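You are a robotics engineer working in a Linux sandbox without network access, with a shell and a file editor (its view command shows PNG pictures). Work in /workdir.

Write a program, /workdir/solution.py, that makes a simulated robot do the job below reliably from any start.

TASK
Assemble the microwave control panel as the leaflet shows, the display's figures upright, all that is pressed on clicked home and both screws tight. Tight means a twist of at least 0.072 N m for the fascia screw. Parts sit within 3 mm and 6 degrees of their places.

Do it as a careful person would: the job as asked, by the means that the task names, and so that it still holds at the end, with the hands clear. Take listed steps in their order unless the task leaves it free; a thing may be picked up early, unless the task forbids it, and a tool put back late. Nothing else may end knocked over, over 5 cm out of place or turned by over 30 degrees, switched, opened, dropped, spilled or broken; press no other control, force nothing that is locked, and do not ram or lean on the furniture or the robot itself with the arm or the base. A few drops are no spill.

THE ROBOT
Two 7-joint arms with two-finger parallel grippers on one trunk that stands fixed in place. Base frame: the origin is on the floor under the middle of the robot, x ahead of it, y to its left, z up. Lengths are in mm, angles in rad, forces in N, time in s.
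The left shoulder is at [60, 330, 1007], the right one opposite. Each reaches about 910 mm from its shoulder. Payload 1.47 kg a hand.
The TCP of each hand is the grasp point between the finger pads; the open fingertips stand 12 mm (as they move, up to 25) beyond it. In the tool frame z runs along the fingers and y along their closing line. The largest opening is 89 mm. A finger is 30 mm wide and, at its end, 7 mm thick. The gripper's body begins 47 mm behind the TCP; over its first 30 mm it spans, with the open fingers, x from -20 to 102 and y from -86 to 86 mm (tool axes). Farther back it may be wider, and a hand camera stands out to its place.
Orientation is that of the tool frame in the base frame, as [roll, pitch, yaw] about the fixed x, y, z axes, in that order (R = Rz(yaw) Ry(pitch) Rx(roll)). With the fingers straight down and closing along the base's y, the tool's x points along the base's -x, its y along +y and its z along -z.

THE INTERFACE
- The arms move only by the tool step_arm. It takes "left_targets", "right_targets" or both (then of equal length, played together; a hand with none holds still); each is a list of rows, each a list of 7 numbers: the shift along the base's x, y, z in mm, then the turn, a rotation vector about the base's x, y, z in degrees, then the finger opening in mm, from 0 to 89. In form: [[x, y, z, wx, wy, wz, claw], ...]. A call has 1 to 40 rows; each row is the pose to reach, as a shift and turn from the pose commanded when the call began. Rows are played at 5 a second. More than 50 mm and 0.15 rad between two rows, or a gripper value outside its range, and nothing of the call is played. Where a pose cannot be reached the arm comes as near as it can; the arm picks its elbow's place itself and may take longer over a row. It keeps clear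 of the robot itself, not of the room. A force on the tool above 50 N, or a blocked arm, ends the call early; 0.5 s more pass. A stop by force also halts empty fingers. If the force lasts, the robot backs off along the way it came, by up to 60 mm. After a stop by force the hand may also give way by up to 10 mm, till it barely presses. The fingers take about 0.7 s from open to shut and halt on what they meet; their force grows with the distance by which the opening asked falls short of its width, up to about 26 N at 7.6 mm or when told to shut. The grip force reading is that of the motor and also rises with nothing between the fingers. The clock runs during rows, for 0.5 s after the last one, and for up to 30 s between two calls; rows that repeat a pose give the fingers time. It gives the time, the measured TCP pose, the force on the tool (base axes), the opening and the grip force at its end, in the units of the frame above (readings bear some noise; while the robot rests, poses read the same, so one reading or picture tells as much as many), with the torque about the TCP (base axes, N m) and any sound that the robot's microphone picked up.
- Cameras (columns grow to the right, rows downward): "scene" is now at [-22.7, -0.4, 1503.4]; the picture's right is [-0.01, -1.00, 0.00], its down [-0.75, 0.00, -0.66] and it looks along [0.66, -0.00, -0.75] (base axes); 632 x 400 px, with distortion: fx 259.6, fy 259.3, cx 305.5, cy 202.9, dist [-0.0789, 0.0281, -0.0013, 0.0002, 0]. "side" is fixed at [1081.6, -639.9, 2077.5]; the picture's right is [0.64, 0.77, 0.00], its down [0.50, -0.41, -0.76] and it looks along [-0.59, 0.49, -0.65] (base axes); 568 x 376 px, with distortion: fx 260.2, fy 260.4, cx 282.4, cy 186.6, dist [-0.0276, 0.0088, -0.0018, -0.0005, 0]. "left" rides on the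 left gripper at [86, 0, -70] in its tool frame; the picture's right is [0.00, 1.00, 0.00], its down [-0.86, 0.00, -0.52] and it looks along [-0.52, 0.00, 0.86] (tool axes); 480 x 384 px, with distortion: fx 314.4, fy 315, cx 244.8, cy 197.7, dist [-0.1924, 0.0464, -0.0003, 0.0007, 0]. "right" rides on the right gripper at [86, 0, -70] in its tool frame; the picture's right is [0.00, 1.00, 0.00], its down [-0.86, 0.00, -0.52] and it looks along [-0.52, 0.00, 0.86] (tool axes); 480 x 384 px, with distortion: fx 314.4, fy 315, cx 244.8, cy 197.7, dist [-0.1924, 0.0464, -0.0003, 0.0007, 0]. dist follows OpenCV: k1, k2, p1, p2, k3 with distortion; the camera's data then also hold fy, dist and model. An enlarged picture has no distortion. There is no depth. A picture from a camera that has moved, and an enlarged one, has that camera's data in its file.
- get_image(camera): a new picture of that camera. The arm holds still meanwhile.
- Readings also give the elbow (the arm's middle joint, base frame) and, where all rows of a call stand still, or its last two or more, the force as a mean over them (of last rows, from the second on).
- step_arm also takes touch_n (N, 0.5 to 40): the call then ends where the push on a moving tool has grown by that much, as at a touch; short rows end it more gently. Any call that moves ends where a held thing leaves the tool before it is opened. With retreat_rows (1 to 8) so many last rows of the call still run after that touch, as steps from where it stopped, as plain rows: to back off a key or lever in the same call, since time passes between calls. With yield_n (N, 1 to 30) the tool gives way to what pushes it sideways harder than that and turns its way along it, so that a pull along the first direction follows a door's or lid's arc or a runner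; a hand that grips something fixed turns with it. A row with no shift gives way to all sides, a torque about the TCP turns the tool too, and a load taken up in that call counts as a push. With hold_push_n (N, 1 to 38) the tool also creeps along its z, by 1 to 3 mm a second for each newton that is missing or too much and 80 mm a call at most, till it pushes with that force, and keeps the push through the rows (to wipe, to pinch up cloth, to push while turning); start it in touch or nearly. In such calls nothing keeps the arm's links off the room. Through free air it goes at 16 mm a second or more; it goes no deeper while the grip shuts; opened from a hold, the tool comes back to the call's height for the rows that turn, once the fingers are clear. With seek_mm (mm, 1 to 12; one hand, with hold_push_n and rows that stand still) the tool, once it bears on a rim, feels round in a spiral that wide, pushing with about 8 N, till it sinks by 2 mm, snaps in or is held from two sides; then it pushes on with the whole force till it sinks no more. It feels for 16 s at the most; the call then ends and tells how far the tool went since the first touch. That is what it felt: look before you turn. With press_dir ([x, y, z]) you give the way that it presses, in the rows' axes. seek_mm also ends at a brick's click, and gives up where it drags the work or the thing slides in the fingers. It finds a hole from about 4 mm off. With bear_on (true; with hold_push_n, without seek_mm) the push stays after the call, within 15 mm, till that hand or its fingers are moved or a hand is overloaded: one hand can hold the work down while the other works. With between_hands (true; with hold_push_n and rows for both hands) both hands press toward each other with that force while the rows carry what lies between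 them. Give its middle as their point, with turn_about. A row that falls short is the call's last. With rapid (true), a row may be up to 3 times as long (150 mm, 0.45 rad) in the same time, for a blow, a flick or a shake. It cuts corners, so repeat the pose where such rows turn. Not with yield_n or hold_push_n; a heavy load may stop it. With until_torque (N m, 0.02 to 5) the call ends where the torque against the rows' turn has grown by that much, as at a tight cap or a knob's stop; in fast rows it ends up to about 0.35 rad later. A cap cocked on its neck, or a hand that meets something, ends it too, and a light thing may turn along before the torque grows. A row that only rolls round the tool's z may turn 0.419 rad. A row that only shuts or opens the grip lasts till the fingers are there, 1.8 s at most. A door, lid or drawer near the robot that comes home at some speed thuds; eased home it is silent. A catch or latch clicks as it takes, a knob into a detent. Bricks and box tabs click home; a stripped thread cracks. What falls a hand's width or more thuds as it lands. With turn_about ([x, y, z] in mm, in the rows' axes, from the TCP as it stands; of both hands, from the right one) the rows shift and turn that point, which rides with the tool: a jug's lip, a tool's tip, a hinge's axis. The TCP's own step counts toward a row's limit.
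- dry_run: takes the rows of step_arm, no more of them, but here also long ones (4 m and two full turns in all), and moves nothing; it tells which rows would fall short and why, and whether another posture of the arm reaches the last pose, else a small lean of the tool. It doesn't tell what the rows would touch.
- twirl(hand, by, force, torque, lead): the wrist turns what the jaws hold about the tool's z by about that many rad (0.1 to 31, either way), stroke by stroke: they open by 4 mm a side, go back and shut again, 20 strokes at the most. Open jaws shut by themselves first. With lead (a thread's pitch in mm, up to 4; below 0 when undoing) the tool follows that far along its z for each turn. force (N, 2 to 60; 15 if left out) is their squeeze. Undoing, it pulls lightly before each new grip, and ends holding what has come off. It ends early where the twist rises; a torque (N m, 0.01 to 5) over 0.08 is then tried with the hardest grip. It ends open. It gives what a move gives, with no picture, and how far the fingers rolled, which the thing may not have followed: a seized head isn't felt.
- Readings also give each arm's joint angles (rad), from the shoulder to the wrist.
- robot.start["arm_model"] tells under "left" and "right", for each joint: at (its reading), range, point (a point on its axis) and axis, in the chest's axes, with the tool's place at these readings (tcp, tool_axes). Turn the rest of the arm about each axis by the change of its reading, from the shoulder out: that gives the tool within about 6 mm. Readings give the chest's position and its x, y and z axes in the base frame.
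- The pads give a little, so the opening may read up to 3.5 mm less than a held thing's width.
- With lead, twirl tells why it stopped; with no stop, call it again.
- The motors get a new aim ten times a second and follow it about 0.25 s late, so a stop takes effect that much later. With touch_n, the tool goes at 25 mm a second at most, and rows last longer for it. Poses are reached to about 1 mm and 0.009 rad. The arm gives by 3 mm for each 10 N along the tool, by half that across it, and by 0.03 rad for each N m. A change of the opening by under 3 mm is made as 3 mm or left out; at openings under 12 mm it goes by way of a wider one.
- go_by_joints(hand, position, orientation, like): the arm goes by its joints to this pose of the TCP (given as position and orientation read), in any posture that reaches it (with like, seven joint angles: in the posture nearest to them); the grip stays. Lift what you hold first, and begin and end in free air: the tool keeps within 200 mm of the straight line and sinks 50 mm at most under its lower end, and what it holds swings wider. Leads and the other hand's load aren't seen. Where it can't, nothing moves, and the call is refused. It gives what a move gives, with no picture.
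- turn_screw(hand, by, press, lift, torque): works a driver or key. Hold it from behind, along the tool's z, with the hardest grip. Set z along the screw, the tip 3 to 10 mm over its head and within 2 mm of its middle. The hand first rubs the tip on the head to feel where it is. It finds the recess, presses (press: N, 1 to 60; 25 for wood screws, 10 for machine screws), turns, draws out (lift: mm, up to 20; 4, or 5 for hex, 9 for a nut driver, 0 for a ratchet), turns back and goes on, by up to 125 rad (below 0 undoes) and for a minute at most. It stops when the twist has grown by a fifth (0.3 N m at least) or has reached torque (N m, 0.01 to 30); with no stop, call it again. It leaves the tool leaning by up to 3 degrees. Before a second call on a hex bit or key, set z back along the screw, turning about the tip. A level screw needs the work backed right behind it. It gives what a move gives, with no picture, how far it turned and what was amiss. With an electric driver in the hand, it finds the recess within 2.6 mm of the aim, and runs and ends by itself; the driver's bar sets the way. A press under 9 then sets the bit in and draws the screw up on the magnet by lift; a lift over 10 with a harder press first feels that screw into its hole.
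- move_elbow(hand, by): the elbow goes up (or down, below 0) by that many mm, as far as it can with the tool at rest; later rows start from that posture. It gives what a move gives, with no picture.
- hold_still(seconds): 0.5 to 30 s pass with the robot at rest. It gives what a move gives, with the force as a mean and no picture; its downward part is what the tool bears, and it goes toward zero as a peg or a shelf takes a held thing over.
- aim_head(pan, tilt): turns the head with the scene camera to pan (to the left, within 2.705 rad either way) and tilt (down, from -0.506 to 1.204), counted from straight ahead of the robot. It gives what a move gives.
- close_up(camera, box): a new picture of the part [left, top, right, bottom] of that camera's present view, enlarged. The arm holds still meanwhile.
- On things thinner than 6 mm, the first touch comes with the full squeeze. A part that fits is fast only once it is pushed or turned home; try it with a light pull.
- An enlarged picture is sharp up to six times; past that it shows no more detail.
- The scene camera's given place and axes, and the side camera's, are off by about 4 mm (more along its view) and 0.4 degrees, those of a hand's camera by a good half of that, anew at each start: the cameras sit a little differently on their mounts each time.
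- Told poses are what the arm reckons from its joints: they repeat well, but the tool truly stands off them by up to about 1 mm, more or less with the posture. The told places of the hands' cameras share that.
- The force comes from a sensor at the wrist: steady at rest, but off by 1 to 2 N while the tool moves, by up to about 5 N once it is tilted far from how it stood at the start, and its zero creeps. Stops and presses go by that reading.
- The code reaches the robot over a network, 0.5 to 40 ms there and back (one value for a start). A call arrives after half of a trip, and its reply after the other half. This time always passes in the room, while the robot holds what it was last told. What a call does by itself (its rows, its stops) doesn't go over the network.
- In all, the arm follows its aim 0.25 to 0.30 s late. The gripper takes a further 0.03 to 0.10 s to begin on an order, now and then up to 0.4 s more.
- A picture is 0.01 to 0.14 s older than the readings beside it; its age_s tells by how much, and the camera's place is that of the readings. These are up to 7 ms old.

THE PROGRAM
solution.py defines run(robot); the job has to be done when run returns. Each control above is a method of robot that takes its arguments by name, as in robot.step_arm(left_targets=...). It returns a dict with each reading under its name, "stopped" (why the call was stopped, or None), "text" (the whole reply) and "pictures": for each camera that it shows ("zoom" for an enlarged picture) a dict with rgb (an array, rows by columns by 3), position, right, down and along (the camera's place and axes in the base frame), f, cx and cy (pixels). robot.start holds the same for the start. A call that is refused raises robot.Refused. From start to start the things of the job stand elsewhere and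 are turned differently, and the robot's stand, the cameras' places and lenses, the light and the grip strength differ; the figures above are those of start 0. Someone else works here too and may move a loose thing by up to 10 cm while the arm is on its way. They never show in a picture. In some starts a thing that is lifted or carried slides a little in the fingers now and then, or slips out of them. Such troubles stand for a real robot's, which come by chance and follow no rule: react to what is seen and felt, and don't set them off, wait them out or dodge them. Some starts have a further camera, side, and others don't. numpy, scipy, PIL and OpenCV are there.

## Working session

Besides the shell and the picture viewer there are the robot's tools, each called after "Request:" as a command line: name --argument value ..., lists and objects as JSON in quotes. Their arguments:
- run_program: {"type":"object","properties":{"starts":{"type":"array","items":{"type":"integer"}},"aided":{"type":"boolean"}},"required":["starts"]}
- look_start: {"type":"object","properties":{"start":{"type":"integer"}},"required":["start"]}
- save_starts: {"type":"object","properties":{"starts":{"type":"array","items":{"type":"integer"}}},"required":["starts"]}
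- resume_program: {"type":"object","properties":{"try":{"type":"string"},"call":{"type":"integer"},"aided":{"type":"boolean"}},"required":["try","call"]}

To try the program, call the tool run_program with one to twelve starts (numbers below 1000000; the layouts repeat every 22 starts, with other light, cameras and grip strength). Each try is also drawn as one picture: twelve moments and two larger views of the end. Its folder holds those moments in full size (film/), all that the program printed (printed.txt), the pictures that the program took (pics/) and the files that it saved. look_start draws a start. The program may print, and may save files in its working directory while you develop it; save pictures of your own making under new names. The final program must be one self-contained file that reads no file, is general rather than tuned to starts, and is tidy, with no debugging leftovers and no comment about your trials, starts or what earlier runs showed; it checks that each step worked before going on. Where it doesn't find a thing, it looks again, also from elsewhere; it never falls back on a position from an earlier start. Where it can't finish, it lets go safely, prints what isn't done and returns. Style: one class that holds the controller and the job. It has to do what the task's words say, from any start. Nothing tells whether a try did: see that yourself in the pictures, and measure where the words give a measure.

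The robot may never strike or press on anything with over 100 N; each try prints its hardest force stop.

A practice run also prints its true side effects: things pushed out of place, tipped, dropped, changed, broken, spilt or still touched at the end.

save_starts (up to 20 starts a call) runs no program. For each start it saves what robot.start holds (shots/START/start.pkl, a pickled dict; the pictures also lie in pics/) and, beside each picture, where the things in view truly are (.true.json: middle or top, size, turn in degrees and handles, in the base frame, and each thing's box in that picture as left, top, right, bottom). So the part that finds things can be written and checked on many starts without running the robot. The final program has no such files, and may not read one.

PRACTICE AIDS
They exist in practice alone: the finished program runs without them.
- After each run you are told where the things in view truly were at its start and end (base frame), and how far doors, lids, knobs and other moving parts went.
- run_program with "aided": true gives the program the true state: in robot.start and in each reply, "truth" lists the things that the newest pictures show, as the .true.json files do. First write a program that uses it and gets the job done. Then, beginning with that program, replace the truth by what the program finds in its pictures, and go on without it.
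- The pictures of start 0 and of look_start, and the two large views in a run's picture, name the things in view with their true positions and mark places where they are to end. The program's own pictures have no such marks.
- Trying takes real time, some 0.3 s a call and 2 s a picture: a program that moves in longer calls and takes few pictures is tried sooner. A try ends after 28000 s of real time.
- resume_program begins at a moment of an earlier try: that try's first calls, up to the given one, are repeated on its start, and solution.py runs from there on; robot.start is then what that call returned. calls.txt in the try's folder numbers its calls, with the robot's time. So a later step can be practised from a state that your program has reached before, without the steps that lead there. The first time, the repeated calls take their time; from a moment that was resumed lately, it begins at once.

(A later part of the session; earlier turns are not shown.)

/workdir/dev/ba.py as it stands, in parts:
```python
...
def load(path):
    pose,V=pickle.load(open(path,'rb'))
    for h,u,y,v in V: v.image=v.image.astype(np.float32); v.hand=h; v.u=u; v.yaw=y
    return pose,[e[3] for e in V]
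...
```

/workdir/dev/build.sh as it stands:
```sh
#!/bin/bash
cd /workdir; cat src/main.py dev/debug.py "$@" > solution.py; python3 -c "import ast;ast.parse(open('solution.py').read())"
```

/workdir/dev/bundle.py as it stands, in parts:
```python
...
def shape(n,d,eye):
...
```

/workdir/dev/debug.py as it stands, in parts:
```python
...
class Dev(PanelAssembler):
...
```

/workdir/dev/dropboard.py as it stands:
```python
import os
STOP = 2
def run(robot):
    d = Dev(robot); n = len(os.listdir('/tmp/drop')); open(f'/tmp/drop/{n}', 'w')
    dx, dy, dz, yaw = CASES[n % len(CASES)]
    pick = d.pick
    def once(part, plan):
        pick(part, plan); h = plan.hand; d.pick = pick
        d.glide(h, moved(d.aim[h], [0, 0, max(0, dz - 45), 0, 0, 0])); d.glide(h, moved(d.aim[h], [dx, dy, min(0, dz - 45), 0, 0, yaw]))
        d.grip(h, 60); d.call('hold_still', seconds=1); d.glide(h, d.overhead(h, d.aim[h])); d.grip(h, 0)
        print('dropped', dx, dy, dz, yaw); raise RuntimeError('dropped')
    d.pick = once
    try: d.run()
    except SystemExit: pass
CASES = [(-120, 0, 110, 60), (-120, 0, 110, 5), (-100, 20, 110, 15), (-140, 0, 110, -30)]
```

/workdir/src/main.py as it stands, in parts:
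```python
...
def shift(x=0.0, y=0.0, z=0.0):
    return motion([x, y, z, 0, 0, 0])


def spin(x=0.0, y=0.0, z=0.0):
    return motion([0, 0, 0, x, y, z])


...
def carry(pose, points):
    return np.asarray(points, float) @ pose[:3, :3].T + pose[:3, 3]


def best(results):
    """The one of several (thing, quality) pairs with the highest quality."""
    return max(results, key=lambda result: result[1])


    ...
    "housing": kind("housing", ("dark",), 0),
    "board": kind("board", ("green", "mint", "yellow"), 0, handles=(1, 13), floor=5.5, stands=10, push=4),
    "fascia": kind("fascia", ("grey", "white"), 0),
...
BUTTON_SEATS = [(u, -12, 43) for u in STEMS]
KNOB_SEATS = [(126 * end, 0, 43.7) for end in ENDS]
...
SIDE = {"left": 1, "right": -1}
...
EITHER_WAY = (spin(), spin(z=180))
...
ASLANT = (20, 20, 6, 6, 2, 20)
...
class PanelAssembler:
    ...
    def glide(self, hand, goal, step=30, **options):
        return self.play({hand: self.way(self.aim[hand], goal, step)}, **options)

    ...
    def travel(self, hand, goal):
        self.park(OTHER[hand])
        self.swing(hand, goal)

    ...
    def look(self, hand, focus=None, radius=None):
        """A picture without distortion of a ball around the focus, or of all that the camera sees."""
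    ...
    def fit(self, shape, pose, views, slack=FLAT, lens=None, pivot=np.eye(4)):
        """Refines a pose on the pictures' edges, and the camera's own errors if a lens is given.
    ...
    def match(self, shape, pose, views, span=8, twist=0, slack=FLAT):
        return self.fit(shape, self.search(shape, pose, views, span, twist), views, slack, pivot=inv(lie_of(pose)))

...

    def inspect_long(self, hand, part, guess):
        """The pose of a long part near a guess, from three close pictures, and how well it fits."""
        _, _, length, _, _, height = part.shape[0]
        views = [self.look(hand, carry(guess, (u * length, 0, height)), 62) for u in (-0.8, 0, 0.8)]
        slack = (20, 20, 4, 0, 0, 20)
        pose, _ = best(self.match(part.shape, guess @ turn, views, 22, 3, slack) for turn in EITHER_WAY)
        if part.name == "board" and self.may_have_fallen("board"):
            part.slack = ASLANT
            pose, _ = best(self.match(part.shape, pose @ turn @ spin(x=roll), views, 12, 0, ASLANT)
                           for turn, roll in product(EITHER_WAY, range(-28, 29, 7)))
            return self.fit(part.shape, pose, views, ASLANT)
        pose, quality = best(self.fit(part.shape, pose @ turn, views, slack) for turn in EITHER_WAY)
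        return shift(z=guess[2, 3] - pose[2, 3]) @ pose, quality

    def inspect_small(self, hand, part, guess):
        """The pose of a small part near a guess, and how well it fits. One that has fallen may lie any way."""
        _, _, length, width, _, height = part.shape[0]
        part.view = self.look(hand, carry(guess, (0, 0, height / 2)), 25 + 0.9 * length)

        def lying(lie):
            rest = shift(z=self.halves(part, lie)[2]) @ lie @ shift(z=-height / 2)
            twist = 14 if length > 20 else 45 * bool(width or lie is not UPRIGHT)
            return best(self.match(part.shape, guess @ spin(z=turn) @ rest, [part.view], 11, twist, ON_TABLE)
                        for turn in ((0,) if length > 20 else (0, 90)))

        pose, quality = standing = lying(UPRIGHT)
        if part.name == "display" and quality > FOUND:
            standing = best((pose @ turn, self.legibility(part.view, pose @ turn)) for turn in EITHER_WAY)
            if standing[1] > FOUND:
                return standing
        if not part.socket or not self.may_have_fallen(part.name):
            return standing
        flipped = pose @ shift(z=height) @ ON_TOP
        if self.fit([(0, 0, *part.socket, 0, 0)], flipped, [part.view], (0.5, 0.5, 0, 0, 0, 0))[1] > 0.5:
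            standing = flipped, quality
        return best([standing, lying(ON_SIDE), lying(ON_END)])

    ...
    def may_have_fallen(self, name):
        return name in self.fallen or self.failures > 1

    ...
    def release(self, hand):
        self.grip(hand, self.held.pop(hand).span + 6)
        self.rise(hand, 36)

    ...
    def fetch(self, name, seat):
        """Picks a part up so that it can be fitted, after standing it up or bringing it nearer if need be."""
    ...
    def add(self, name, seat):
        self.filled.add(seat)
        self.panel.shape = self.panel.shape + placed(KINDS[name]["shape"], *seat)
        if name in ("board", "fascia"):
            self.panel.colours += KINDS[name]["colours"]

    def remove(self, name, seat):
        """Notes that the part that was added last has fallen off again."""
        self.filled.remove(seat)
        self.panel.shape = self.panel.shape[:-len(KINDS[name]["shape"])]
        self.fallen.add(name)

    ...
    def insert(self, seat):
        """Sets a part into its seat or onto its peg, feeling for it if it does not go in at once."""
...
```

```bash
cd /workdir; grep -v "inspect_long\|calibrate q" runs/089_start4/log.txt | cut -c1-200 | sed -n 16,90p; echo; grep -v "inspect_long\|calibrate q" runs/089_start14/log.txt | cut -c1-200 | sed -n 16,36p
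```

```text
  70   97.5   grip 0.0 20.6
  79  103.4   find housing [597.5 49.4 740.0]@-85.5 TRUE panel housing [598.0 49.0 759.0]@-85.0 tilt 0 z [740.0, 779.0]
  83  103.4   find board [611.8 106.9 760.0]@-78.2 TRUE panel circuit board [610.0 105.0 786.0]@-77.0 tilt 7 z [750.0, 821.0]
  83  103.4   plan right tilt 0 grip [-12.1 8.5 32.6]@90.0 twist -27/-31
  91  129.0     m041 locate q=0.38 [609.2 105.0 759.4]@-76.4 d [-2.5 -1.9 -0.6 0.2 3.4 1.7]
  91  129.0     m042 locate q=0.36 [609.2 104.4 757.8]@-76.5 d [-2.5 -2.4 0.3 -0.3 3.0 1.7]
  91  129.0     m043 locate q=0.38 [609.5 105.6 761.2]@-76.4 d [-2.3 -1.3 -1.3 0.7 3.0 1.8]
 100  140.0   find housing [597.6 48.5 740.0]@-85.5 TRUE panel housing [598.0 49.0 759.0]@-85.0 tilt 0 z [740.0, 779.0]
 104  140.0   find board [611.4 106.0 760.1]@-77.9 TRUE panel circuit board [610.0 105.0 786.0]@-77.0 tilt 7 z [750.0, 821.0]
 104  140.0   plan left tilt 0 grip [-12.1 8.5 32.6]@90.0 twist 33/31
 111  161.9     m069 locate q=0.34 [609.1 106.2 760.2]@-75.8 d [-2.3 0.2 0.1 0.6 0.4 2.1]
 111  161.9     m070 locate q=0.35 [609.7 106.0 757.5]@-76.2 d [-1.6 0.1 -0.1 0.2 -0.5 1.8]
 111  161.9     m071 locate q=0.37 [608.7 106.6 761.7]@-75.4 d [-2.7 0.6 -0.9 0.7 1.0 2.6]
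 120  170.0   find housing [598.0 49.2 740.0]@-85.5 TRUE panel housing [598.0 49.0 759.0]@-85.0 tilt 0 z [740.0, 779.0]
 139  203.6   find board [609.9 106.9 770.2]@-76.6 TRUE panel circuit board [610.0 105.0 786.0]@-77.0 tilt 7 z [750.0, 821.0]
 139  203.6   plan right tilt 0 grip [-12.1 8.5 32.6]@90.0 twist -25/-31
 147  225.0     m139 locate q=0.69 [610.2 106.9 769.2]@-76.7 d [0.3 -0.0 -1.0 0.1 0.2 -0.0]
 147  225.0     m140 locate q=0.69 [610.2 106.9 769.2]@-76.7 d [0.3 -0.0 1.5 0.1 0.2 -0.0]
 147  225.0     m141 locate q=0.68 [610.2 106.9 769.2]@-76.7 d [0.4 -0.0 -3.5 0.0 0.2 -0.0]
 147  225.0     m142 locate q=0.72 [610.4 106.9 769.2]@-76.6 d [0.2 0.1 -0.1 -0.0 -0.0 0.0]
 149  230.9   grip 26.0 27.5
 151  231.9     m143 measure_held q=0.74 [610.7 109.2 769.8]@-76.3 d [0.6 0.3 0.0 0.4 -0.6 0.2] [0.74]
 151  231.9   measure_held [610.7 109.2 769.8]@-76.3 tilt 7.8 TRUE panel circuit board [610.0 107.0 786.0]@-76.0 tilt 8 z [750.0, 823.0]
 154  236.1       STOP go_by_joints stopped (right hand): the held thing left the tool; the commanded pose is now the measured one
 163  244.2   find housing [625.1 29.1 740.0]@116.4 TRUE panel housing [624.0 29.0 763.0]@-64.0 tilt 7 z [740.0, 787.0]
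 167  244.2   find board [625.7 66.6 760.4]@-10.6 TRUE panel circuit board [624.0 65.0 778.0]@-11.0 tilt 8 z [748.0, 807.0]
 167  244.2   plan left tilt 0 grip [-12.1 8.5 32.6]@-90.0 twist -76/56
 174  265.7     m169 locate q=0.79 [626.1 66.9 761.2]@-10.6 d [0.4 0.3 0.8 -0.1 -0.1 0.0]
 174  265.7     m170 locate q=0.79 [626.1 66.9 761.2]@-10.6 d [0.4 0.3 3.3 -0.1 -0.1 0.0]
 174  265.7     m171 locate q=0.79 [626.1 66.9 761.2]@-10.6 d [0.4 0.3 -1.7 -0.1 -0.1 0.0]
 174  265.7     m172 locate q=0.75 [626.1 66.8 761.2]@-10.5 d [-0.0 -0.2 -0.0 -0.0 -0.0 0.0]
 176  271.5   grip 26.0 28.1
 178  272.5     m173 measure_held q=0.76 [626.7 66.7 761.2]@-10.6 d [0.1 -0.2 -0.0 -0.2 0.0 -0.0] [0.76]
 178  272.5   measure_held [626.7 66.7 761.2]@-10.6 tilt 7.2 TRUE panel circuit board [625.0 65.0 778.0]@-11.0 tilt 7 z [748.0, 807.0]
 188  281.4     m174 locate q=0.37 [627.2 26.6 740.6]@116.5 d [2.2 -2.5 0.6 0.0 0.0 0.1]
 188  281.4     m175 locate q=0.39 [627.2 24.9 737.7]@116.6 d [2.1 -4.2 0.2 0.0 0.0 0.2]
 188  281.4     m176 locate q=0.41 [626.5 28.2 742.3]@116.7 d [1.5 -0.9 -0.2 0.0 0.0 0.3]
 188  281.4     m177 locate q=0.39 [626.6 28.1 742.6]@116.7 d [0.1 -0.2 0.3 0.0 0.0 0.0]
 189  281.4     m178 measure_held q=0.75 [625.5 29.4 865.3]@116.2 d [-0.0 0.1 0.0 -0.0 -0.1 0.1] [0.75, 0.75, 0.55, 0.51, 0.53]
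 189  281.4   measure_held [625.5 29.4 865.3]@116.2 tilt 0.4 TRUE panel circuit board [625.0 29.0 882.0]@116.0 tilt 0 z [864.0, 900.0]
 191  289.6   lower err [0.6 -0.8 13.3 -0.1 -0.1 -0.0] F [0.3 -0.2 0.8]
 192  292.2   push 4 err [0.5 -0.5 13.1 0.1 -0.4 -0.0] F [0.4 -0.9 2.8]
 194  311.6   push 4 err [-0.5 1.8 12.8 0.2 -0.2 -0.4] F [0.1 -0.2 3.6]
 195  317.9       STOP step_arm stopped in row 2 (left hand): it sank and bears again, or is held from two sides; the commanded pose is now the measured one
 196  320.6   push 4 err [1.8 -1.8 7.4 -0.1 -0.1 0.9] F [-0.6 -0.6 3.8]
 198  340.1   push 4 err [-6.8 2.1 2.9 -3.8 -0.8 0.9] F [-1.5 -1.3 1.8]
 200  342.5 CHECKPOINT real 409

  67   91.7       HEARD thud
  70   95.3   grip 0.0 20.0
  79  101.4   find housing [605.9 14.6 740.0]@-100.7 TRUE panel housing [606.0 15.0 759.0]@-100.0 tilt 0 z [740.0, 779.0]
  91  122.1   find board [602.6 20.9 756.8]@-127.1 TRUE panel circuit board [587.0 -1.0 774.0]@-127.0 tilt 0 z [756.0, 792.0]
  91  122.1   plan left tilt 0 grip [-12.1 8.5 32.6]@90.0 twist -8/18
  99  143.3     m062 locate q=0.52 [602.7 19.6 755.9]@-127.3 d [0.1 -1.4 -0.8 -0.1 0.0 -0.1]
  99  143.3     m063 locate q=0.51 [602.2 19.6 755.2]@-127.2 d [-0.4 -1.4 1.0 -0.1 0.2 -0.1]
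  99  143.3     m064 locate q=0.48 [603.6 19.7 757.3]@-127.3 d [1.0 -1.2 -2.0 -0.2 -0.6 -0.2]
  99  143.3     m065 locate q=0.51 [602.7 19.5 756.0]@-127.1 d [0.0 -0.1 0.0 0.0 -0.0 0.1]
 109  154.2   find housing [606.2 14.2 740.0]@-100.8 TRUE panel housing [606.0 15.0 759.0]@-100.0 tilt 0 z [740.0, 779.0]
 120  171.8   find board [602.9 20.9 756.8]@-127.0 TRUE panel circuit board [588.0 -1.0 774.0]@-127.0 tilt 0 z [756.0, 792.0]
 120  171.8   plan left tilt 0 grip [-12.1 8.5 32.6]@90.0 twist -8/18
 128  192.8     m112 locate q=0.52 [603.7 19.2 756.3]@-127.2 d [0.8 -1.7 -0.5 -0.3 -0.3 -0.2]
 128  192.8     m113 locate q=0.51 [603.0 19.1 755.4]@-127.1 d [0.2 -1.8 1.1 -0.5 -0.2 -0.1]
 128  192.8     m114 locate q=0.45 [605.0 19.5 758.3]@-127.4 d [2.2 -1.5 -1.0 -0.1 -0.9 -0.5]
 128  192.8     m115 locate q=0.54 [603.4 19.3 755.9]@-127.2 d [-0.3 0.1 -0.4 -0.0 -0.0 0.0]
 138  203.5   find housing [605.9 15.0 740.0]@-100.7 TRUE panel housing [606.0 15.0 759.0]@-100.0 tilt 0 z [740.0, 779.0]
 149  221.3   find board [602.2 21.0 756.6]@-126.8 TRUE panel circuit board [588.0 -2.0 774.0]@-127.0 tilt 0 z [756.0, 792.0]
 149  221.3   plan left tilt 0 grip [-12.1 8.5 32.6]@90.0 twist -8/18
 157  242.9     m162 locate q=0.49 [604.0 19.1 756.3]@-127.1 d [1.8 -1.9 -0.3 -0.3 -0.6 -0.3]
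 157  242.9     m163 locate q=0.50 [603.3 19.1 755.4]@-127.0 d [1.2 -1.9 1.3 -0.4 -0.4 -0.2]
```

```bash
cd /workdir; python3 - <<'E'
p='src/main.py'
s=open(p).read()
old=s[s.index('    def inspect_long('):s.index('    def inspect_small(')]
new='''    def inspect_long(self, hand, part, guess):
        """The pose of a long part near a guess, from three close pictures, and how well it fits. One that was
        seen before has not turned round, and a board that has fallen may lie aslant on something."""
        _, _, length, _, _, height = part.shape[0]
        views = [self.look(hand, carry(guess, (u * length, 0, height)), 62) for u in (-0.8, 0, 0.8)]
        slack = (20, 20, 4, 0, 0, 20)
        pose, _ = best(self.match(part.shape, guess @ turn, views, 22, 3, slack) for turn in EITHER_WAY)
        turns = [turn for turn in EITHER_WAY if part.pose is None or (pose @ turn)[:3, 0] @ part.pose[:3, 0] >= 0]
        if part.name == "board" and self.may_have_fallen("board"):
            part.slack = ASLANT
            rolls = [turn @ spin(x=roll) for turn, roll in product(turns, range(-28, 29, 7))]
            slopes = [shift(u, 0, z) @ spin(y=pitch) for u, z, pitch in product((-26, 0, 26), (0, 10), (-6, 0, 6))]
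            for trials in (rolls, slopes):
                pose, quality = best(self.match(part.shape, pose @ trial, views, 12, 1, ASLANT) for trial in trials)
            return pose, quality
        pose, quality = best(self.fit(part.shape, pose @ turn, views, slack) for turn in turns)
        return shift(z=guess[2, 3] - pose[2, 3]) @ pose, quality

'''
s=s.replace(old,new)
s=s.replace('floor=5.5, stands=10, push=4)','floor=5.5, stands=10, push=4, within=2)')
open(p,'w').write(s)
E
awk 'length>120' src/main.py; grep -h "push 4 err" runs/07[0-8]_start*/log.txt | awk '{print $8}' | sort -n | uniq -c | tail -30 | tr '\n' ' '; for d in runs/078_start* runs/070_start*; do [ -f $d/log.txt ] && grep -m1 "push 4" $d/log.txt; done | cut -c1-80
cat > /tmp/e2.py <<'E'
def fresh(robot):
    pics = {h: robot.get_image(camera=h)['pictures'][h] for h in SIDE}
    robot.start['pictures'] = pics
    import glob
    robot.start.setdefault('arm_model', pickle.load(open(sorted(glob.glob('/workdir/runs/078_start15/cp*.pkl'))[0], 'rb'))['model'])
    return Dev(robot)
E
sed -i 's/^    d = Dev(robot); n = .*/    d = Dev(robot); n = int(round(robot.start["left_position"][0] * 10))/' dev/dropboard.py; sed -i 's/^CASES = .*/CASES = [(-120, 0, 110, 45), (-100, 20, 110, 15), (-140, 0, 110, -30), (-80, 0, 110, 30), (-110, -20, 110, 20)]/' dev/dropboard.py; dev/build.sh dev/dropboard.py
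```

```text
      1 -1.3       1 -1.1       1 -1.0       2 -0.7       1 -0.6       2 -0.4       3 -0.3       3 -0.2       2 -0.1       1 -0.0       1 0.0       5 0.1       3 0.2       1 0.3       1 0.4       1 0.7       3 0.8       1 1.0       1 1.4       1 5.2       1 5.4       1 5.7       1 6.2       1 7.8       1 8.5   58   86.6   push 4 err [0.5 -0.5 0.2 0.1 0.0 0.2] F [-0.4 0.2 2.5]
  57   87.2   push 4 err [0.3 -0.3 -0.2 0.2 0.2 0.1] F [-0.3 0.2 3.0]
  58   87.8   push 4 err [-0.1 0.2 0.1 -0.1 -0.1 -0.0] F [0.3 -0.3 2.4]
  58   90.0   push 4 err [0.0 0.1 0.1 0.0 -0.0 0.1] F [-0.4 0.7 3.8]
  58   89.0   push 4 err [-0.3 0.2 -0.1 -0.3 -0.1 -0.2] F [0.2 1.3 3.2]
  58   88.0   push 4 err [0.2 0.0 0.1 -0.4 -0.1 -0.2] F [-0.3 -1.2 2.8]
  58   87.2   push 4 err [-0.3 0.4 0.1 -0.1 -0.3 0.1] F [0.9 0.7 2.2]
  58   87.5   push 4 err [-0.4 1.0 0.2 -0.1 -0.0 0.0] F [1.0 0.5 2.7]
  59   91.5   push 4 err [0.3 0.2 0.0 -0.1 0.1 0.0] F [1.2 -0.6 2.5]
  58   87.5   push 4 err [-0.8 0.1 -0.3 0.1 -0.1 -0.0] F [0.1 -0.1 2.5]
  58   88.1   push 4 err [-0.8 0.3 0.4 -0.1 -0.3 0.0] F [-0.8 0.1 3.9]
```

Request:
run_program --starts '[4,14,17,18,19,20]' --aided true

```text
start 4: the program ran to its end; ended at 165 s after 111 calls; force stops 0; side effects: none; picture: runs/090_start4/film.png
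truly, at the start (base frame, mm): panel housing middle [598.0, 49.0, 759.0], turned -85.0 degrees; panel circuit board middle [707.0, 88.0, 768.0], turned -91.0 degrees; panel fascia middle [830.0, 46.0, 755.0], turned -89.0 degrees; display module middle [606.0, 310.0, 751.0], turned -68.0 degrees; plug-in relay middle [680.0, 269.0, 748.0], turned -100.0 degrees; plug-in relay middle [787.0, 247.0, 748.0], turned -101.0 degrees; buzzer middle [725.0, 401.0, 747.0], turned -118.0 degrees; blue panel button middle [756.0, -140.0, 746.0], turned -100.0 degrees; yellow panel button middle [524.0, -90.0, 746.0], turned -91.0 degrees; white panel button middle [618.0, -206.0, 746.0], turned -123.0 degrees; red panel button middle [622.0, -162.0, 746.0], turned -118.0 degrees; green panel button middle [565.0, -277.0, 746.0], turned -99.0 degrees; panel knob middle [901.0, 199.0, 748.0], turned -100.0 degrees; panel knob middle [646.0, 376.0, 748.0], turned -67.0 degrees; fascia screw middle [730.0, -211.0, 757.0], turned -103.0 degrees; fascia screw middle [722.0, -246.0, 757.0], turned -103.0 degrees
truly, at the end (base frame, mm): panel housing middle [598.0, 49.0, 759.0], turned -85.0 degrees; panel circuit board middle [598.0, 50.0, 774.0], turned -86.0 degrees; panel fascia middle [830.0, 46.0, 755.0], turned -89.0 degrees; display module middle [606.0, 310.0, 751.0], turned -68.0 degrees; plug-in relay middle [680.0, 269.0, 748.0], turned -100.0 degrees; plug-in relay middle [787.0, 247.0, 748.0], turned -101.0 degrees; buzzer middle [725.0, 401.0, 747.0], turned -118.0 degrees; blue panel button middle [756.0, -140.0, 746.0], turned -100.0 degrees; yellow panel button middle [524.0, -90.0, 746.0], turned -91.0 degrees; white panel button middle [618.0, -206.0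, 746.0], turned -123.0 degrees; red panel button middle [622.0, -162.0, 746.0], turned -118.0 degrees; green panel button middle [565.0, -277.0, 746.0], turned -99.0 degrees; panel knob middle [901.0, 199.0, 748.0], turned -100.0 degrees; panel knob middle [646.0, 376.0, 748.0], turned -67.0 degrees; fascia screw middle [730.0, -211.0, 757.0], turned -103.0 degrees; fascia screw middle [722.0, -246.0, 757.0], turned -103.0 degrees
dropped -110 -20 110 20
Try 1 to lay the board in failed: dropped.

start 14: the program ran to its end; ended at 163 s after 111 calls; force stops 0; side effects: none; picture: runs/090_start14/film.png
truly, at the start (base frame, mm): panel housing middle [606.0, 15.0, 759.0], turned -100.0 degrees; panel circuit board middle [730.0, -7.0, 768.0], turned -97.0 degrees; panel fascia middle [827.0, -21.0, 755.0], turned -95.0 degrees; display module middle [537.0, 283.0, 751.0], turned -121.0 degrees; plug-in relay middle [770.0, 232.0, 748.0], turned -87.0 degrees; plug-in relay middle [623.0, 338.0, 748.0], turned -66.0 degrees; buzzer middle [676.0, 359.0, 747.0], turned -125.0 degrees; blue panel button middle [554.0, -218.0, 746.0], turned -95.0 degrees; yellow panel button middle [624.0, -202.0, 746.0], turned -95.0 degrees; white panel button middle [568.0, -287.0, 746.0], turned -68.0 degrees; red panel button middle [696.0, -216.0, 746.0], turned -85.0 degrees; green panel button middle [653.0, -242.0, 746.0], turned -72.0 degrees; panel knob middle [730.0, 227.0, 748.0], turned -96.0 degrees; panel knob middle [662.0, 232.0, 748.0], turned -66.0 degrees; fascia screw middle [750.0, -192.0, 757.0], turned -90.0 degrees; fascia screw middle [750.0, -228.0, 757.0], turned -90.0 degrees
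truly, at the end (base frame, mm): panel housing middle [606.0, 15.0, 759.0], turned -100.0 degrees; panel circuit board middle [606.0, 14.0, 774.0], turned -100.0 degrees; panel fascia middle [827.0, -21.0, 755.0], turned -95.0 degrees; display module middle [537.0, 283.0, 751.0], turned -121.0 degrees; plug-in relay middle [770.0, 232.0, 748.0], turned -87.0 degrees; plug-in relay middle [623.0, 338.0, 748.0], turned -66.0 degrees; buzzer middle [676.0, 359.0, 747.0], turned -125.0 degrees; yellow panel button middle [624.0, -202.0, 746.0], turned -95.0 degrees; red panel button middle [696.0, -216.0, 746.0], turned -85.0 degrees; green panel button middle [653.0, -242.0, 746.0], turned -72.0 degrees; panel knob middle [730.0, 227.0, 748.0], turned -96.0 degrees; panel knob middle [662.0, 232.0, 748.0], turned -66.0 degrees; fascia screw middle [750.0, -192.0, 757.0], turned -90.0 degrees; fascia screw middle [750.0, -228.0, 757.0], turned -90.0 degrees; board rest middle [730.0, -7.0, 745.0], turned -97.0 degrees; fascia screw block middle [750.0, -210.0, 748.0], turned -90.0 degrees
dropped -110 -20 110 20
Try 1 to lay the board in failed: dropped.

start 17: the program ran to its end; ended at 189 s after 119 calls; force stops 0; side effects: none; picture: runs/090_start17/film.png
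truly, at the start (base frame, mm): panel housing middle [601.0, 34.0, 759.0], turned -79.0 degrees; panel circuit board middle [732.0, 78.0, 768.0], turned -96.0 degrees; panel fascia middle [822.0, 81.0, 755.0], turned -92.0 degrees; display module middle [614.0, 340.0, 751.0], turned -125.0 degrees; plug-in relay middle [682.0, 265.0, 748.0], turned -101.0 degrees; plug-in relay middle [616.0, 242.0, 748.0], turned -87.0 degrees; buzzer middle [559.0, 348.0, 747.0], turned -58.0 degrees; blue panel button middle [711.0, -161.0, 746.0], turned -117.0 degrees; yellow panel button middle [554.0, -172.0, 746.0], turned -55.0 degrees; white panel button middle [741.0, -262.0, 746.0], turned -129.0 degrees; red panel button middle [606.0, -187.0, 746.0], turned -62.0 degrees; green panel button middle [631.0, -279.0, 746.0], turned -122.0 degrees; panel knob middle [773.0, 298.0, 748.0], turned -76.0 degrees; panel knob middle [841.0, 379.0, 748.0], turned -123.0 degrees; fascia screw middle [760.0, -214.0, 757.0], turned -87.0 degrees
truly, at the end (base frame, mm): panel housing middle [601.0, 34.0, 759.0], turned -79.0 degrees; panel circuit board middle [601.0, 34.0, 774.0], turned -79.0 degrees; panel fascia middle [822.0, 81.0, 755.0], turned -92.0 degrees; display module middle [614.0, 340.0, 751.0], turned -125.0 degrees; plug-in relay middle [682.0, 265.0, 748.0], turned -101.0 degrees; plug-in relay middle [616.0, 242.0, 748.0], turned -87.0 degrees; buzzer middle [559.0, 348.0, 747.0], turned -58.0 degrees; blue panel button middle [711.0, -161.0, 746.0], turned -117.0 degrees; yellow panel button middle [554.0, -172.0, 746.0], turned -55.0 degrees; white panel button middle [741.0, -262.0, 746.0], turned -129.0 degrees; red panel button middle [606.0, -187.0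, 746.0], turned -62.0 degrees; green panel button middle [631.0, -279.0, 746.0], turned -122.0 degrees; panel knob middle [773.0, 298.0, 748.0], turned -76.0 degrees; panel knob middle [841.0, 379.0, 748.0], turned -123.0 degrees; fascia screw middle [760.0, -214.0, 757.0], turned -87.0 degrees; board rest middle [732.0, 78.0, 745.0], turned -96.0 degrees
dropped -140 0 110 -30
Try 1 to lay the board in failed: dropped.

start 18: the program ran to its end; ended at 158 s after 110 calls; force stops 0; side effects: none; picture: runs/090_start18/film.png
truly, at the start (base frame, mm): panel housing middle [607.0, 73.0, 759.0], turned -88.0 degrees; panel circuit board middle [735.0, 40.0, 768.0], turned -85.0 degrees; panel fascia middle [851.0, -31.0, 755.0], turned -96.0 degrees; display module middle [647.0, 335.0, 751.0], turned -98.0 degrees; plug-in relay middle [678.0, 215.0, 748.0], turned -104.0 degrees; plug-in relay middle [589.0, 378.0, 748.0], turned -81.0 degrees; buzzer middle [689.0, 317.0, 747.0], turned -55.0 degrees; blue panel button middle [725.0, -239.0, 746.0], turned -108.0 degrees; yellow panel button middle [551.0, -140.0, 746.0], turned -72.0 degrees; white panel button middle [558.0, -254.0, 746.0], turned -76.0 degrees; red panel button middle [679.0, -193.0, 746.0], turned -110.0 degrees; green panel button middle [685.0, -140.0, 746.0], turned -77.0 degrees; panel knob middle [875.0, 233.0, 748.0], turned -100.0 degrees; panel knob middle [734.0, 337.0, 748.0], turned -88.0 degrees; fascia screw middle [739.0, -147.0, 757.0], turned -62.0 degrees; fascia screw middle [756.0, -179.0, 757.0], turned -62.0 degrees
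truly, at the end (base frame, mm): panel housing middle [608.0, 73.0, 759.0], turned -88.0 degrees; panel circuit board middle [607.0, 73.0, 774.0], turned -88.0 degrees; panel fascia middle [851.0, -31.0, 755.0], turned -96.0 degrees; display module middle [647.0, 335.0, 751.0], turned -98.0 degrees; plug-in relay middle [678.0, 215.0, 748.0], turned -104.0 degrees; plug-in relay middle [589.0, 378.0, 748.0], turned -81.0 degrees; buzzer middle [689.0, 317.0, 747.0], turned -55.0 degrees; blue panel button middle [725.0, -239.0, 746.0], turned -108.0 degrees; yellow panel button middle [551.0, -140.0, 746.0], turned -72.0 degrees; white panel button middle [558.0, -254.0, 746.0], turned -76.0 degrees; red panel button middle [679.0, -193.0, 746.0], turned -110.0 degrees; green panel button middle [685.0, -140.0, 746.0], turned -77.0 degrees; panel knob middle [875.0, 233.0, 748.0], turned -100.0 degrees; panel knob middle [734.0, 337.0, 748.0], turned -88.0 degrees; fascia screw middle [756.0, -179.0, 757.0], turned -62.0 degrees; board rest middle [735.0, 40.0, 745.0], turned -85.0 degrees
dropped -80 0 110 30
Try 1 to lay the board in failed: dropped.

start 19: the program ran to its end; ended at 160 s after 110 calls; force stops 0; side effects: none; picture: runs/090_start19/film.png
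truly, at the start (base frame, mm): panel housing middle [602.0, 35.0, 759.0], turned -84.0 degrees; panel circuit board middle [715.0, 9.0, 768.0], turned -82.0 degrees; panel fascia middle [811.0, 80.0, 755.0], turned -90.0 degrees; display module middle [581.0, 267.0, 751.0], turned -94.0 degrees; plug-in relay middle [726.0, 221.0, 748.0], turned -53.0 degrees; plug-in relay middle [719.0, 286.0, 748.0], turned -82.0 degrees; buzzer middle [804.0, 374.0, 747.0], turned -120.0 degrees; blue panel button middle [572.0, -273.0, 746.0], turned -110.0 degrees; yellow panel button middle [548.0, -184.0, 746.0], turned -119.0 degrees; white panel button middle [626.0, -174.0, 746.0], turned -123.0 degrees; red panel button middle [650.0, -235.0, 746.0], turned -90.0 degrees; green panel button middle [678.0, -203.0, 746.0], turned -99.0 degrees; panel knob middle [771.0, 289.0, 748.0], turned -108.0 degrees; panel knob middle [641.0, 420.0, 748.0], turned -120.0 degrees; fascia screw middle [723.0, -179.0, 757.0], turned -84.0 degrees; fascia screw middle [727.0, -214.0, 757.0], turned -84.0 degrees
truly, at the end (base frame, mm): panel housing middle [602.0, 35.0, 759.0], turned -84.0 degrees; panel circuit board middle [601.0, 35.0, 774.0], turned -84.0 degrees; panel fascia middle [811.0, 80.0, 755.0], turned -90.0 degrees; display module middle [581.0, 267.0, 751.0], turned -94.0 degrees; plug-in relay middle [726.0, 221.0, 748.0], turned -53.0 degrees; plug-in relay middle [719.0, 286.0, 748.0], turned -82.0 degrees; buzzer middle [804.0, 374.0, 747.0], turned -120.0 degrees; blue panel button middle [572.0, -273.0, 746.0], turned -110.0 degrees; yellow panel button middle [548.0, -184.0, 746.0], turned -119.0 degrees; white panel button middle [626.0, -174.0, 746.0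], turned -123.0 degrees; red panel button middle [650.0, -235.0, 746.0], turned -90.0 degrees; green panel button middle [678.0, -203.0, 746.0], turned -99.0 degrees; panel knob middle [771.0, 289.0, 748.0], turned -108.0 degrees; panel knob middle [641.0, 420.0, 748.0], turned -120.0 degrees; fascia screw middle [723.0, -179.0, 757.0], turned -84.0 degrees; fascia screw middle [727.0, -214.0, 757.0], turned -84.0 degrees
dropped -140 0 110 -30
Try 1 to lay the board in failed: dropped.

start 20: the program ran to its end; ended at 159 s after 110 calls; force stops 0; side effects: none; picture: runs/090_start20/film.png
truly, at the start (base frame, mm): panel housing middle [600.0, 37.0, 759.0], turned -78.0 degrees; panel circuit board middle [739.0, 58.0, 768.0], turned -98.0 degrees; panel fascia middle [836.0, 84.0, 755.0], turned -94.0 degrees; display module middle [638.0, 307.0, 751.0], turned -109.0 degrees; plug-in relay middle [741.0, 241.0, 748.0], turned -69.0 degrees; plug-in relay middle [574.0, 272.0, 748.0], turned -80.0 degrees; buzzer middle [722.0, 398.0, 747.0], turned -114.0 degrees; blue panel button middle [696.0, -129.0, 746.0], turned -87.0 degrees; yellow panel button middle [738.0, -131.0, 746.0], turned -94.0 degrees; white panel button middle [707.0, -289.0, 746.0], turned -115.0 degrees; red panel button middle [614.0, -208.0, 746.0], turned -94.0 degrees; green panel button middle [616.0, -255.0, 746.0], turned -90.0 degrees; panel knob middle [709.0, 326.0, 748.0], turned -56.0 degrees; panel knob middle [782.0, 292.0, 748.0], turned -57.0 degrees; fascia screw middle [729.0, -189.0, 757.0], turned -120.0 degrees; fascia screw middle [711.0, -220.0, 757.0], turned -120.0 degrees
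truly, at the end (base frame, mm): panel housing middle [600.0, 37.0, 759.0], turned -78.0 degrees; panel circuit board middle [600.0, 36.0, 774.0], turned -78.0 degrees; panel fascia middle [836.0, 84.0, 755.0], turned -94.0 degrees; display module middle [638.0, 307.0, 751.0], turned -109.0 degrees; plug-in relay middle [741.0, 241.0, 748.0], turned -69.0 degrees; plug-in relay middle [574.0, 272.0, 748.0], turned -80.0 degrees; buzzer middle [722.0, 398.0, 747.0], turned -114.0 degrees; blue panel button middle [696.0, -129.0, 746.0], turned -87.0 degrees; yellow panel button middle [738.0, -131.0, 746.0], turned -94.0 degrees; white panel button middle [707.0, -289.0, 746.0], turned -115.0 degrees; red panel button middle [614.0, -208.0, 746.0], turned -94.0 degrees; panel knob middle [709.0, 326.0, 748.0], turned -56.0 degrees; panel knob middle [782.0, 292.0, 748.0], turned -57.0 degrees; fascia screw middle [729.0, -189.0, 757.0], turned -120.0 degrees; fascia screw middle [711.0, -220.0, 757.0], turned -120.0 degrees; board rest middle [739.0, 58.0, 745.0], turned -98.0 degrees
dropped -100 20 110 15
Try 1 to lay the board in failed: dropped.
```

```bash
cd /workdir; cp src/main.py src/main_v11.py; cat > dev/offseat.py <<'E'
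def run(robot):
    d = Dev(robot); insert = d.insert
    todo = {(103, 12, 17.6), (30, 11, 17.6), BUTTON_SEATS[2], KNOB_SEATS[1]}
    def fake(seat):
        if seat not in todo: return insert(seat)
        todo.remove(seat); name = d.names[seat]; d.fetch(name, seat); (h, part), = d.held.items()
        goal = d.panel.pose @ shift(seat[0], -62, 30) @ inv(part.in_hand)
        d.travel(h, goal); d.glide(h, goal, 10); d.release(h); d.add(name, seat); d.clicked = False; print('dropped', name)
    d.insert = fake
    try: d.run()
    except SystemExit: pass
E
dev/build.sh dev/offseat.py
```

```text
(no output)
```

Request:
run_program --starts '[1,12,21]' --aided true

```text
start 1: the program ran to its end; ended at 1629 s after 1089 calls; force stops 0; side effects: none; picture: runs/091_start1/film.png
truly, at the start (base frame, mm): panel housing middle [643.0, 70.0, 759.0], turned -85.0 degrees; panel circuit board middle [740.0, 50.0, 768.0], turned -90.0 degrees; panel fascia middle [822.0, 78.0, 755.0], turned -94.0 degrees; display module middle [610.0, 300.0, 751.0], turned -63.0 degrees; plug-in relay middle [678.0, 282.0, 748.0], turned -82.0 degrees; plug-in relay middle [628.0, 366.0, 748.0], turned -71.0 degrees; buzzer middle [603.0, 447.0, 747.0], turned -50.0 degrees; blue panel button middle [741.0, -251.0, 746.0], turned -63.0 degrees; yellow panel button middle [564.0, -164.0, 746.0], turned -86.0 degrees; white panel button middle [602.0, -272.0, 746.0], turned -88.0 degrees; red panel button middle [707.0, -153.0, 746.0], turned -95.0 degrees; green panel button middle [719.0, -193.0, 746.0], turned -88.0 degrees; panel knob middle [719.0, 332.0, 748.0], turned -116.0 degrees; panel knob middle [774.0, 387.0, 748.0], turned -104.0 degrees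; fascia screw middle [772.0, -192.0, 757.0], turned -98.0 degrees; purple screwdriver middle [615.0, -378.0, 755.0], turned 14.0 degrees
truly, at the end (base frame, mm): panel housing middle [643.0, 70.0, 759.0], turned -85.0 degrees; panel circuit board middle [643.0, 70.0, 774.0], turned -85.0 degrees; panel fascia middle [643.0, 71.0, 767.0], turned -85.0 degrees; display module middle [636.0, 140.0, 769.0], turned -85.0 degrees; plug-in relay middle [657.0, 41.0, 767.0], turned -84.0 degrees; plug-in relay middle [660.0, 4.0, 767.0], turned 95.0 degrees; buzzer middle [664.0, -31.0, 765.0], turned -8.0 degrees; blue panel button middle [630.0, 83.0, 789.0], turned -27.0 degrees; yellow panel button middle [632.0, 57.0, 789.0], turned -110.0 degrees; red panel button middle [637.0, 5.0, 789.0], turned -29.0 degrees; green panel button middle [639.0, -20.0, 789.0], turned -23.0 degrees; panel knob middle [631.0, 196.0, 792.0], turned -112.0 degrees; panel knob middle [655.0, -55.0, 792.0], turned 178.0 degrees; fascia screw middle [658.0, -87.0, 777.0], turned -117.0 degrees; fascia screw middle [629.0, 228.0, 777.0], turned -105.0 degrees; purple screwdriver middle [615.0, -378.0, 755.0], turned 14.0 degrees
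dropped buzzer
Try 1 to click a buzzer on failed: the buzzer is not on its seat.
dropped relay
Try 1 to click a relay on failed: the relay is not on its seat.
dropped white button
Try 1 to click button 3 on failed: the white button is not on its seat.
dropped knob
Try 1 to click knob 2 on failed: the knob is not on its seat.
The panel is assembled.

start 12: the program ran to its end; ended at 330 s after 255 calls; force stops 0; side effects: none; picture: runs/091_start12/film.png
truly, at the start (base frame, mm): panel housing middle [637.0, 59.0, 759.0], turned -93.0 degrees; panel circuit board middle [747.0, 68.0, 768.0], turned -87.0 degrees; panel fascia middle [862.0, 84.0, 755.0], turned -87.0 degrees; display module middle [607.0, 334.0, 751.0], turned -103.0 degrees; plug-in relay middle [562.0, 171.0, 748.0], turned -68.0 degrees; plug-in relay middle [643.0, 275.0, 748.0], turned -62.0 degrees; buzzer middle [763.0, 308.0, 747.0], turned -76.0 degrees; blue panel button middle [691.0, -273.0, 746.0], turned -99.0 degrees; yellow panel button middle [539.0, -201.0, 746.0], turned -60.0 degrees; white panel button middle [552.0, -258.0, 746.0], turned -102.0 degrees; red panel button middle [665.0, -206.0, 746.0], turned -90.0 degrees; green panel button middle [624.0, -157.0, 746.0], turned -123.0 degrees; panel knob middle [726.0, 262.0, 748.0], turned -74.0 degrees; panel knob middle [781.0, 375.0, 748.0], turned -109.0 degrees; board rest middle [747.0, 68.0, 745.0], turned -87.0 degrees
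truly, at the end (base frame, mm): panel housing middle [637.0, 59.0, 759.0], turned -93.0 degrees; panel circuit board middle [636.0, 59.0, 774.0], turned -93.0 degrees; panel fascia middle [862.0, 84.0, 755.0], turned -87.0 degrees; display module middle [640.0, 129.0, 770.0], turned -93.0 degrees; plug-in relay middle [562.0, 171.0, 748.0], turned -68.0 degrees; plug-in relay middle [643.0, 275.0, 748.0], turned -62.0 degrees; buzzer middle [573.0, -57.0, 747.0], turned 11.0 degrees; white panel button middle [552.0, -258.0, 746.0], turned -102.0 degrees; panel knob middle [726.0, 262.0, 748.0], turned -74.0 degrees; panel knob middle [781.0, 375.0, 748.0], turned -109.0 degrees
dropped buzzer
Try 1 to click a buzzer on failed: the buzzer is not on its seat.
Try 2 to click a buzzer on failed: the fingers met something over the buzzer.
Try 3 to click a buzzer on failed: the fingers met something over the buzzer.
Try 4 to click a buzzer on failed: the fingers met something over the buzzer.
Try 5 to click a buzzer on failed: the fingers met something over the buzzer.
Try 6 to click a buzzer on failed: the fingers met something over the buzzer.
Not done: click a buzzer on, click a relay on, click a relay on, fit the fascia, set the left screw in, set the right screw in, tighten the left screw, tighten the right screw, read the buttons' colours, click button 1 on, click button 2 on, click button 3 on, click button 4 on, click button 5 on, click knob 1 on, click knob 2 on.

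start 21: the program ran to its end; ended at 275 s after 168 calls; force stops 0; side effects: none; picture: runs/091_start21/film.png
truly, at the start (base frame, mm): panel housing middle [612.0, 23.0, 759.0], turned -83.0 degrees; panel circuit board middle [728.0, 54.0, 768.0], turned -96.0 degrees; panel fascia middle [823.0, 66.0, 755.0], turned -89.0 degrees; display module middle [581.0, 326.0, 751.0], turned -119.0 degrees; plug-in relay middle [667.0, 255.0, 748.0], turned -100.0 degrees; plug-in relay middle [714.0, 346.0, 748.0], turned -52.0 degrees; buzzer middle [640.0, 292.0, 747.0], turned -93.0 degrees; blue panel button middle [701.0, -122.0, 746.0], turned -78.0 degrees; yellow panel button middle [623.0, -204.0, 746.0], turned -111.0 degrees; white panel button middle [519.0, -322.0, 746.0], turned -90.0 degrees; red panel button middle [554.0, -223.0, 746.0], turned -68.0 degrees; green panel button middle [700.0, -286.0, 746.0], turned -70.0 degrees; panel knob middle [664.0, 341.0, 748.0], turned -59.0 degrees; panel knob middle [824.0, 368.0, 748.0], turned -75.0 degrees; fascia screw middle [713.0, -178.0, 757.0], turned -67.0 degrees; fascia screw middle [728.0, -212.0, 757.0], turned -67.0 degrees
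truly, at the end (base frame, mm): panel housing middle [612.0, 23.0, 759.0], turned -83.0 degrees; panel circuit board middle [721.0, 40.0, 768.0], turned -96.0 degrees; panel fascia middle [823.0, 66.0, 755.0], turned -89.0 degrees; display module middle [581.0, 326.0, 751.0], turned -119.0 degrees; plug-in relay middle [667.0, 255.0, 748.0], turned -100.0 degrees; plug-in relay middle [714.0, 346.0, 748.0], turned -52.0 degrees; buzzer middle [640.0, 292.0, 747.0], turned -93.0 degrees; blue panel button middle [701.0, -122.0, 746.0], turned -78.0 degrees; yellow panel button middle [623.0, -204.0, 746.0], turned -111.0 degrees; white panel button middle [519.0, -322.0, 746.0], turned -90.0 degrees; red panel button middle [554.0, -223.0, 746.0], turned -68.0 degrees; green panel button middle [700.0, -286.0, 746.0], turned -70.0 degrees; panel knob middle [664.0, 341.0, 748.0], turned -59.0 degrees; panel knob middle [824.0, 368.0, 748.0], turned -75.0 degrees; fascia screw middle [713.0, -178.0, 757.0], turned -67.0 degrees; fascia screw middle [728.0, -212.0, 757.0], turned -67.0 degrees
Try 1 to lay the board in failed: the fingers met something over the board.
Try 2 to lay the board in failed: the fingers met something over the board.
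Try 3 to lay the board in failed: the fingers met something over the board.
Try 4 to lay the board in failed: the fingers met something over the board.
Try 5 to lay the board in failed: the fingers met something over the board.
Try 6 to lay the board in failed: the fingers met something over the board.
Not done: lay the board in, click a display on, click a buzzer on, click a relay on, click a relay on, fit the fascia, set the left screw in, set the right screw in, tighten the left screw, tighten the right screw, read the buttons' colours, click button 1 on, click button 2 on, click button 3 on, click button 4 on, click button 5 on, click knob 1 on, click knob 2 on.
```

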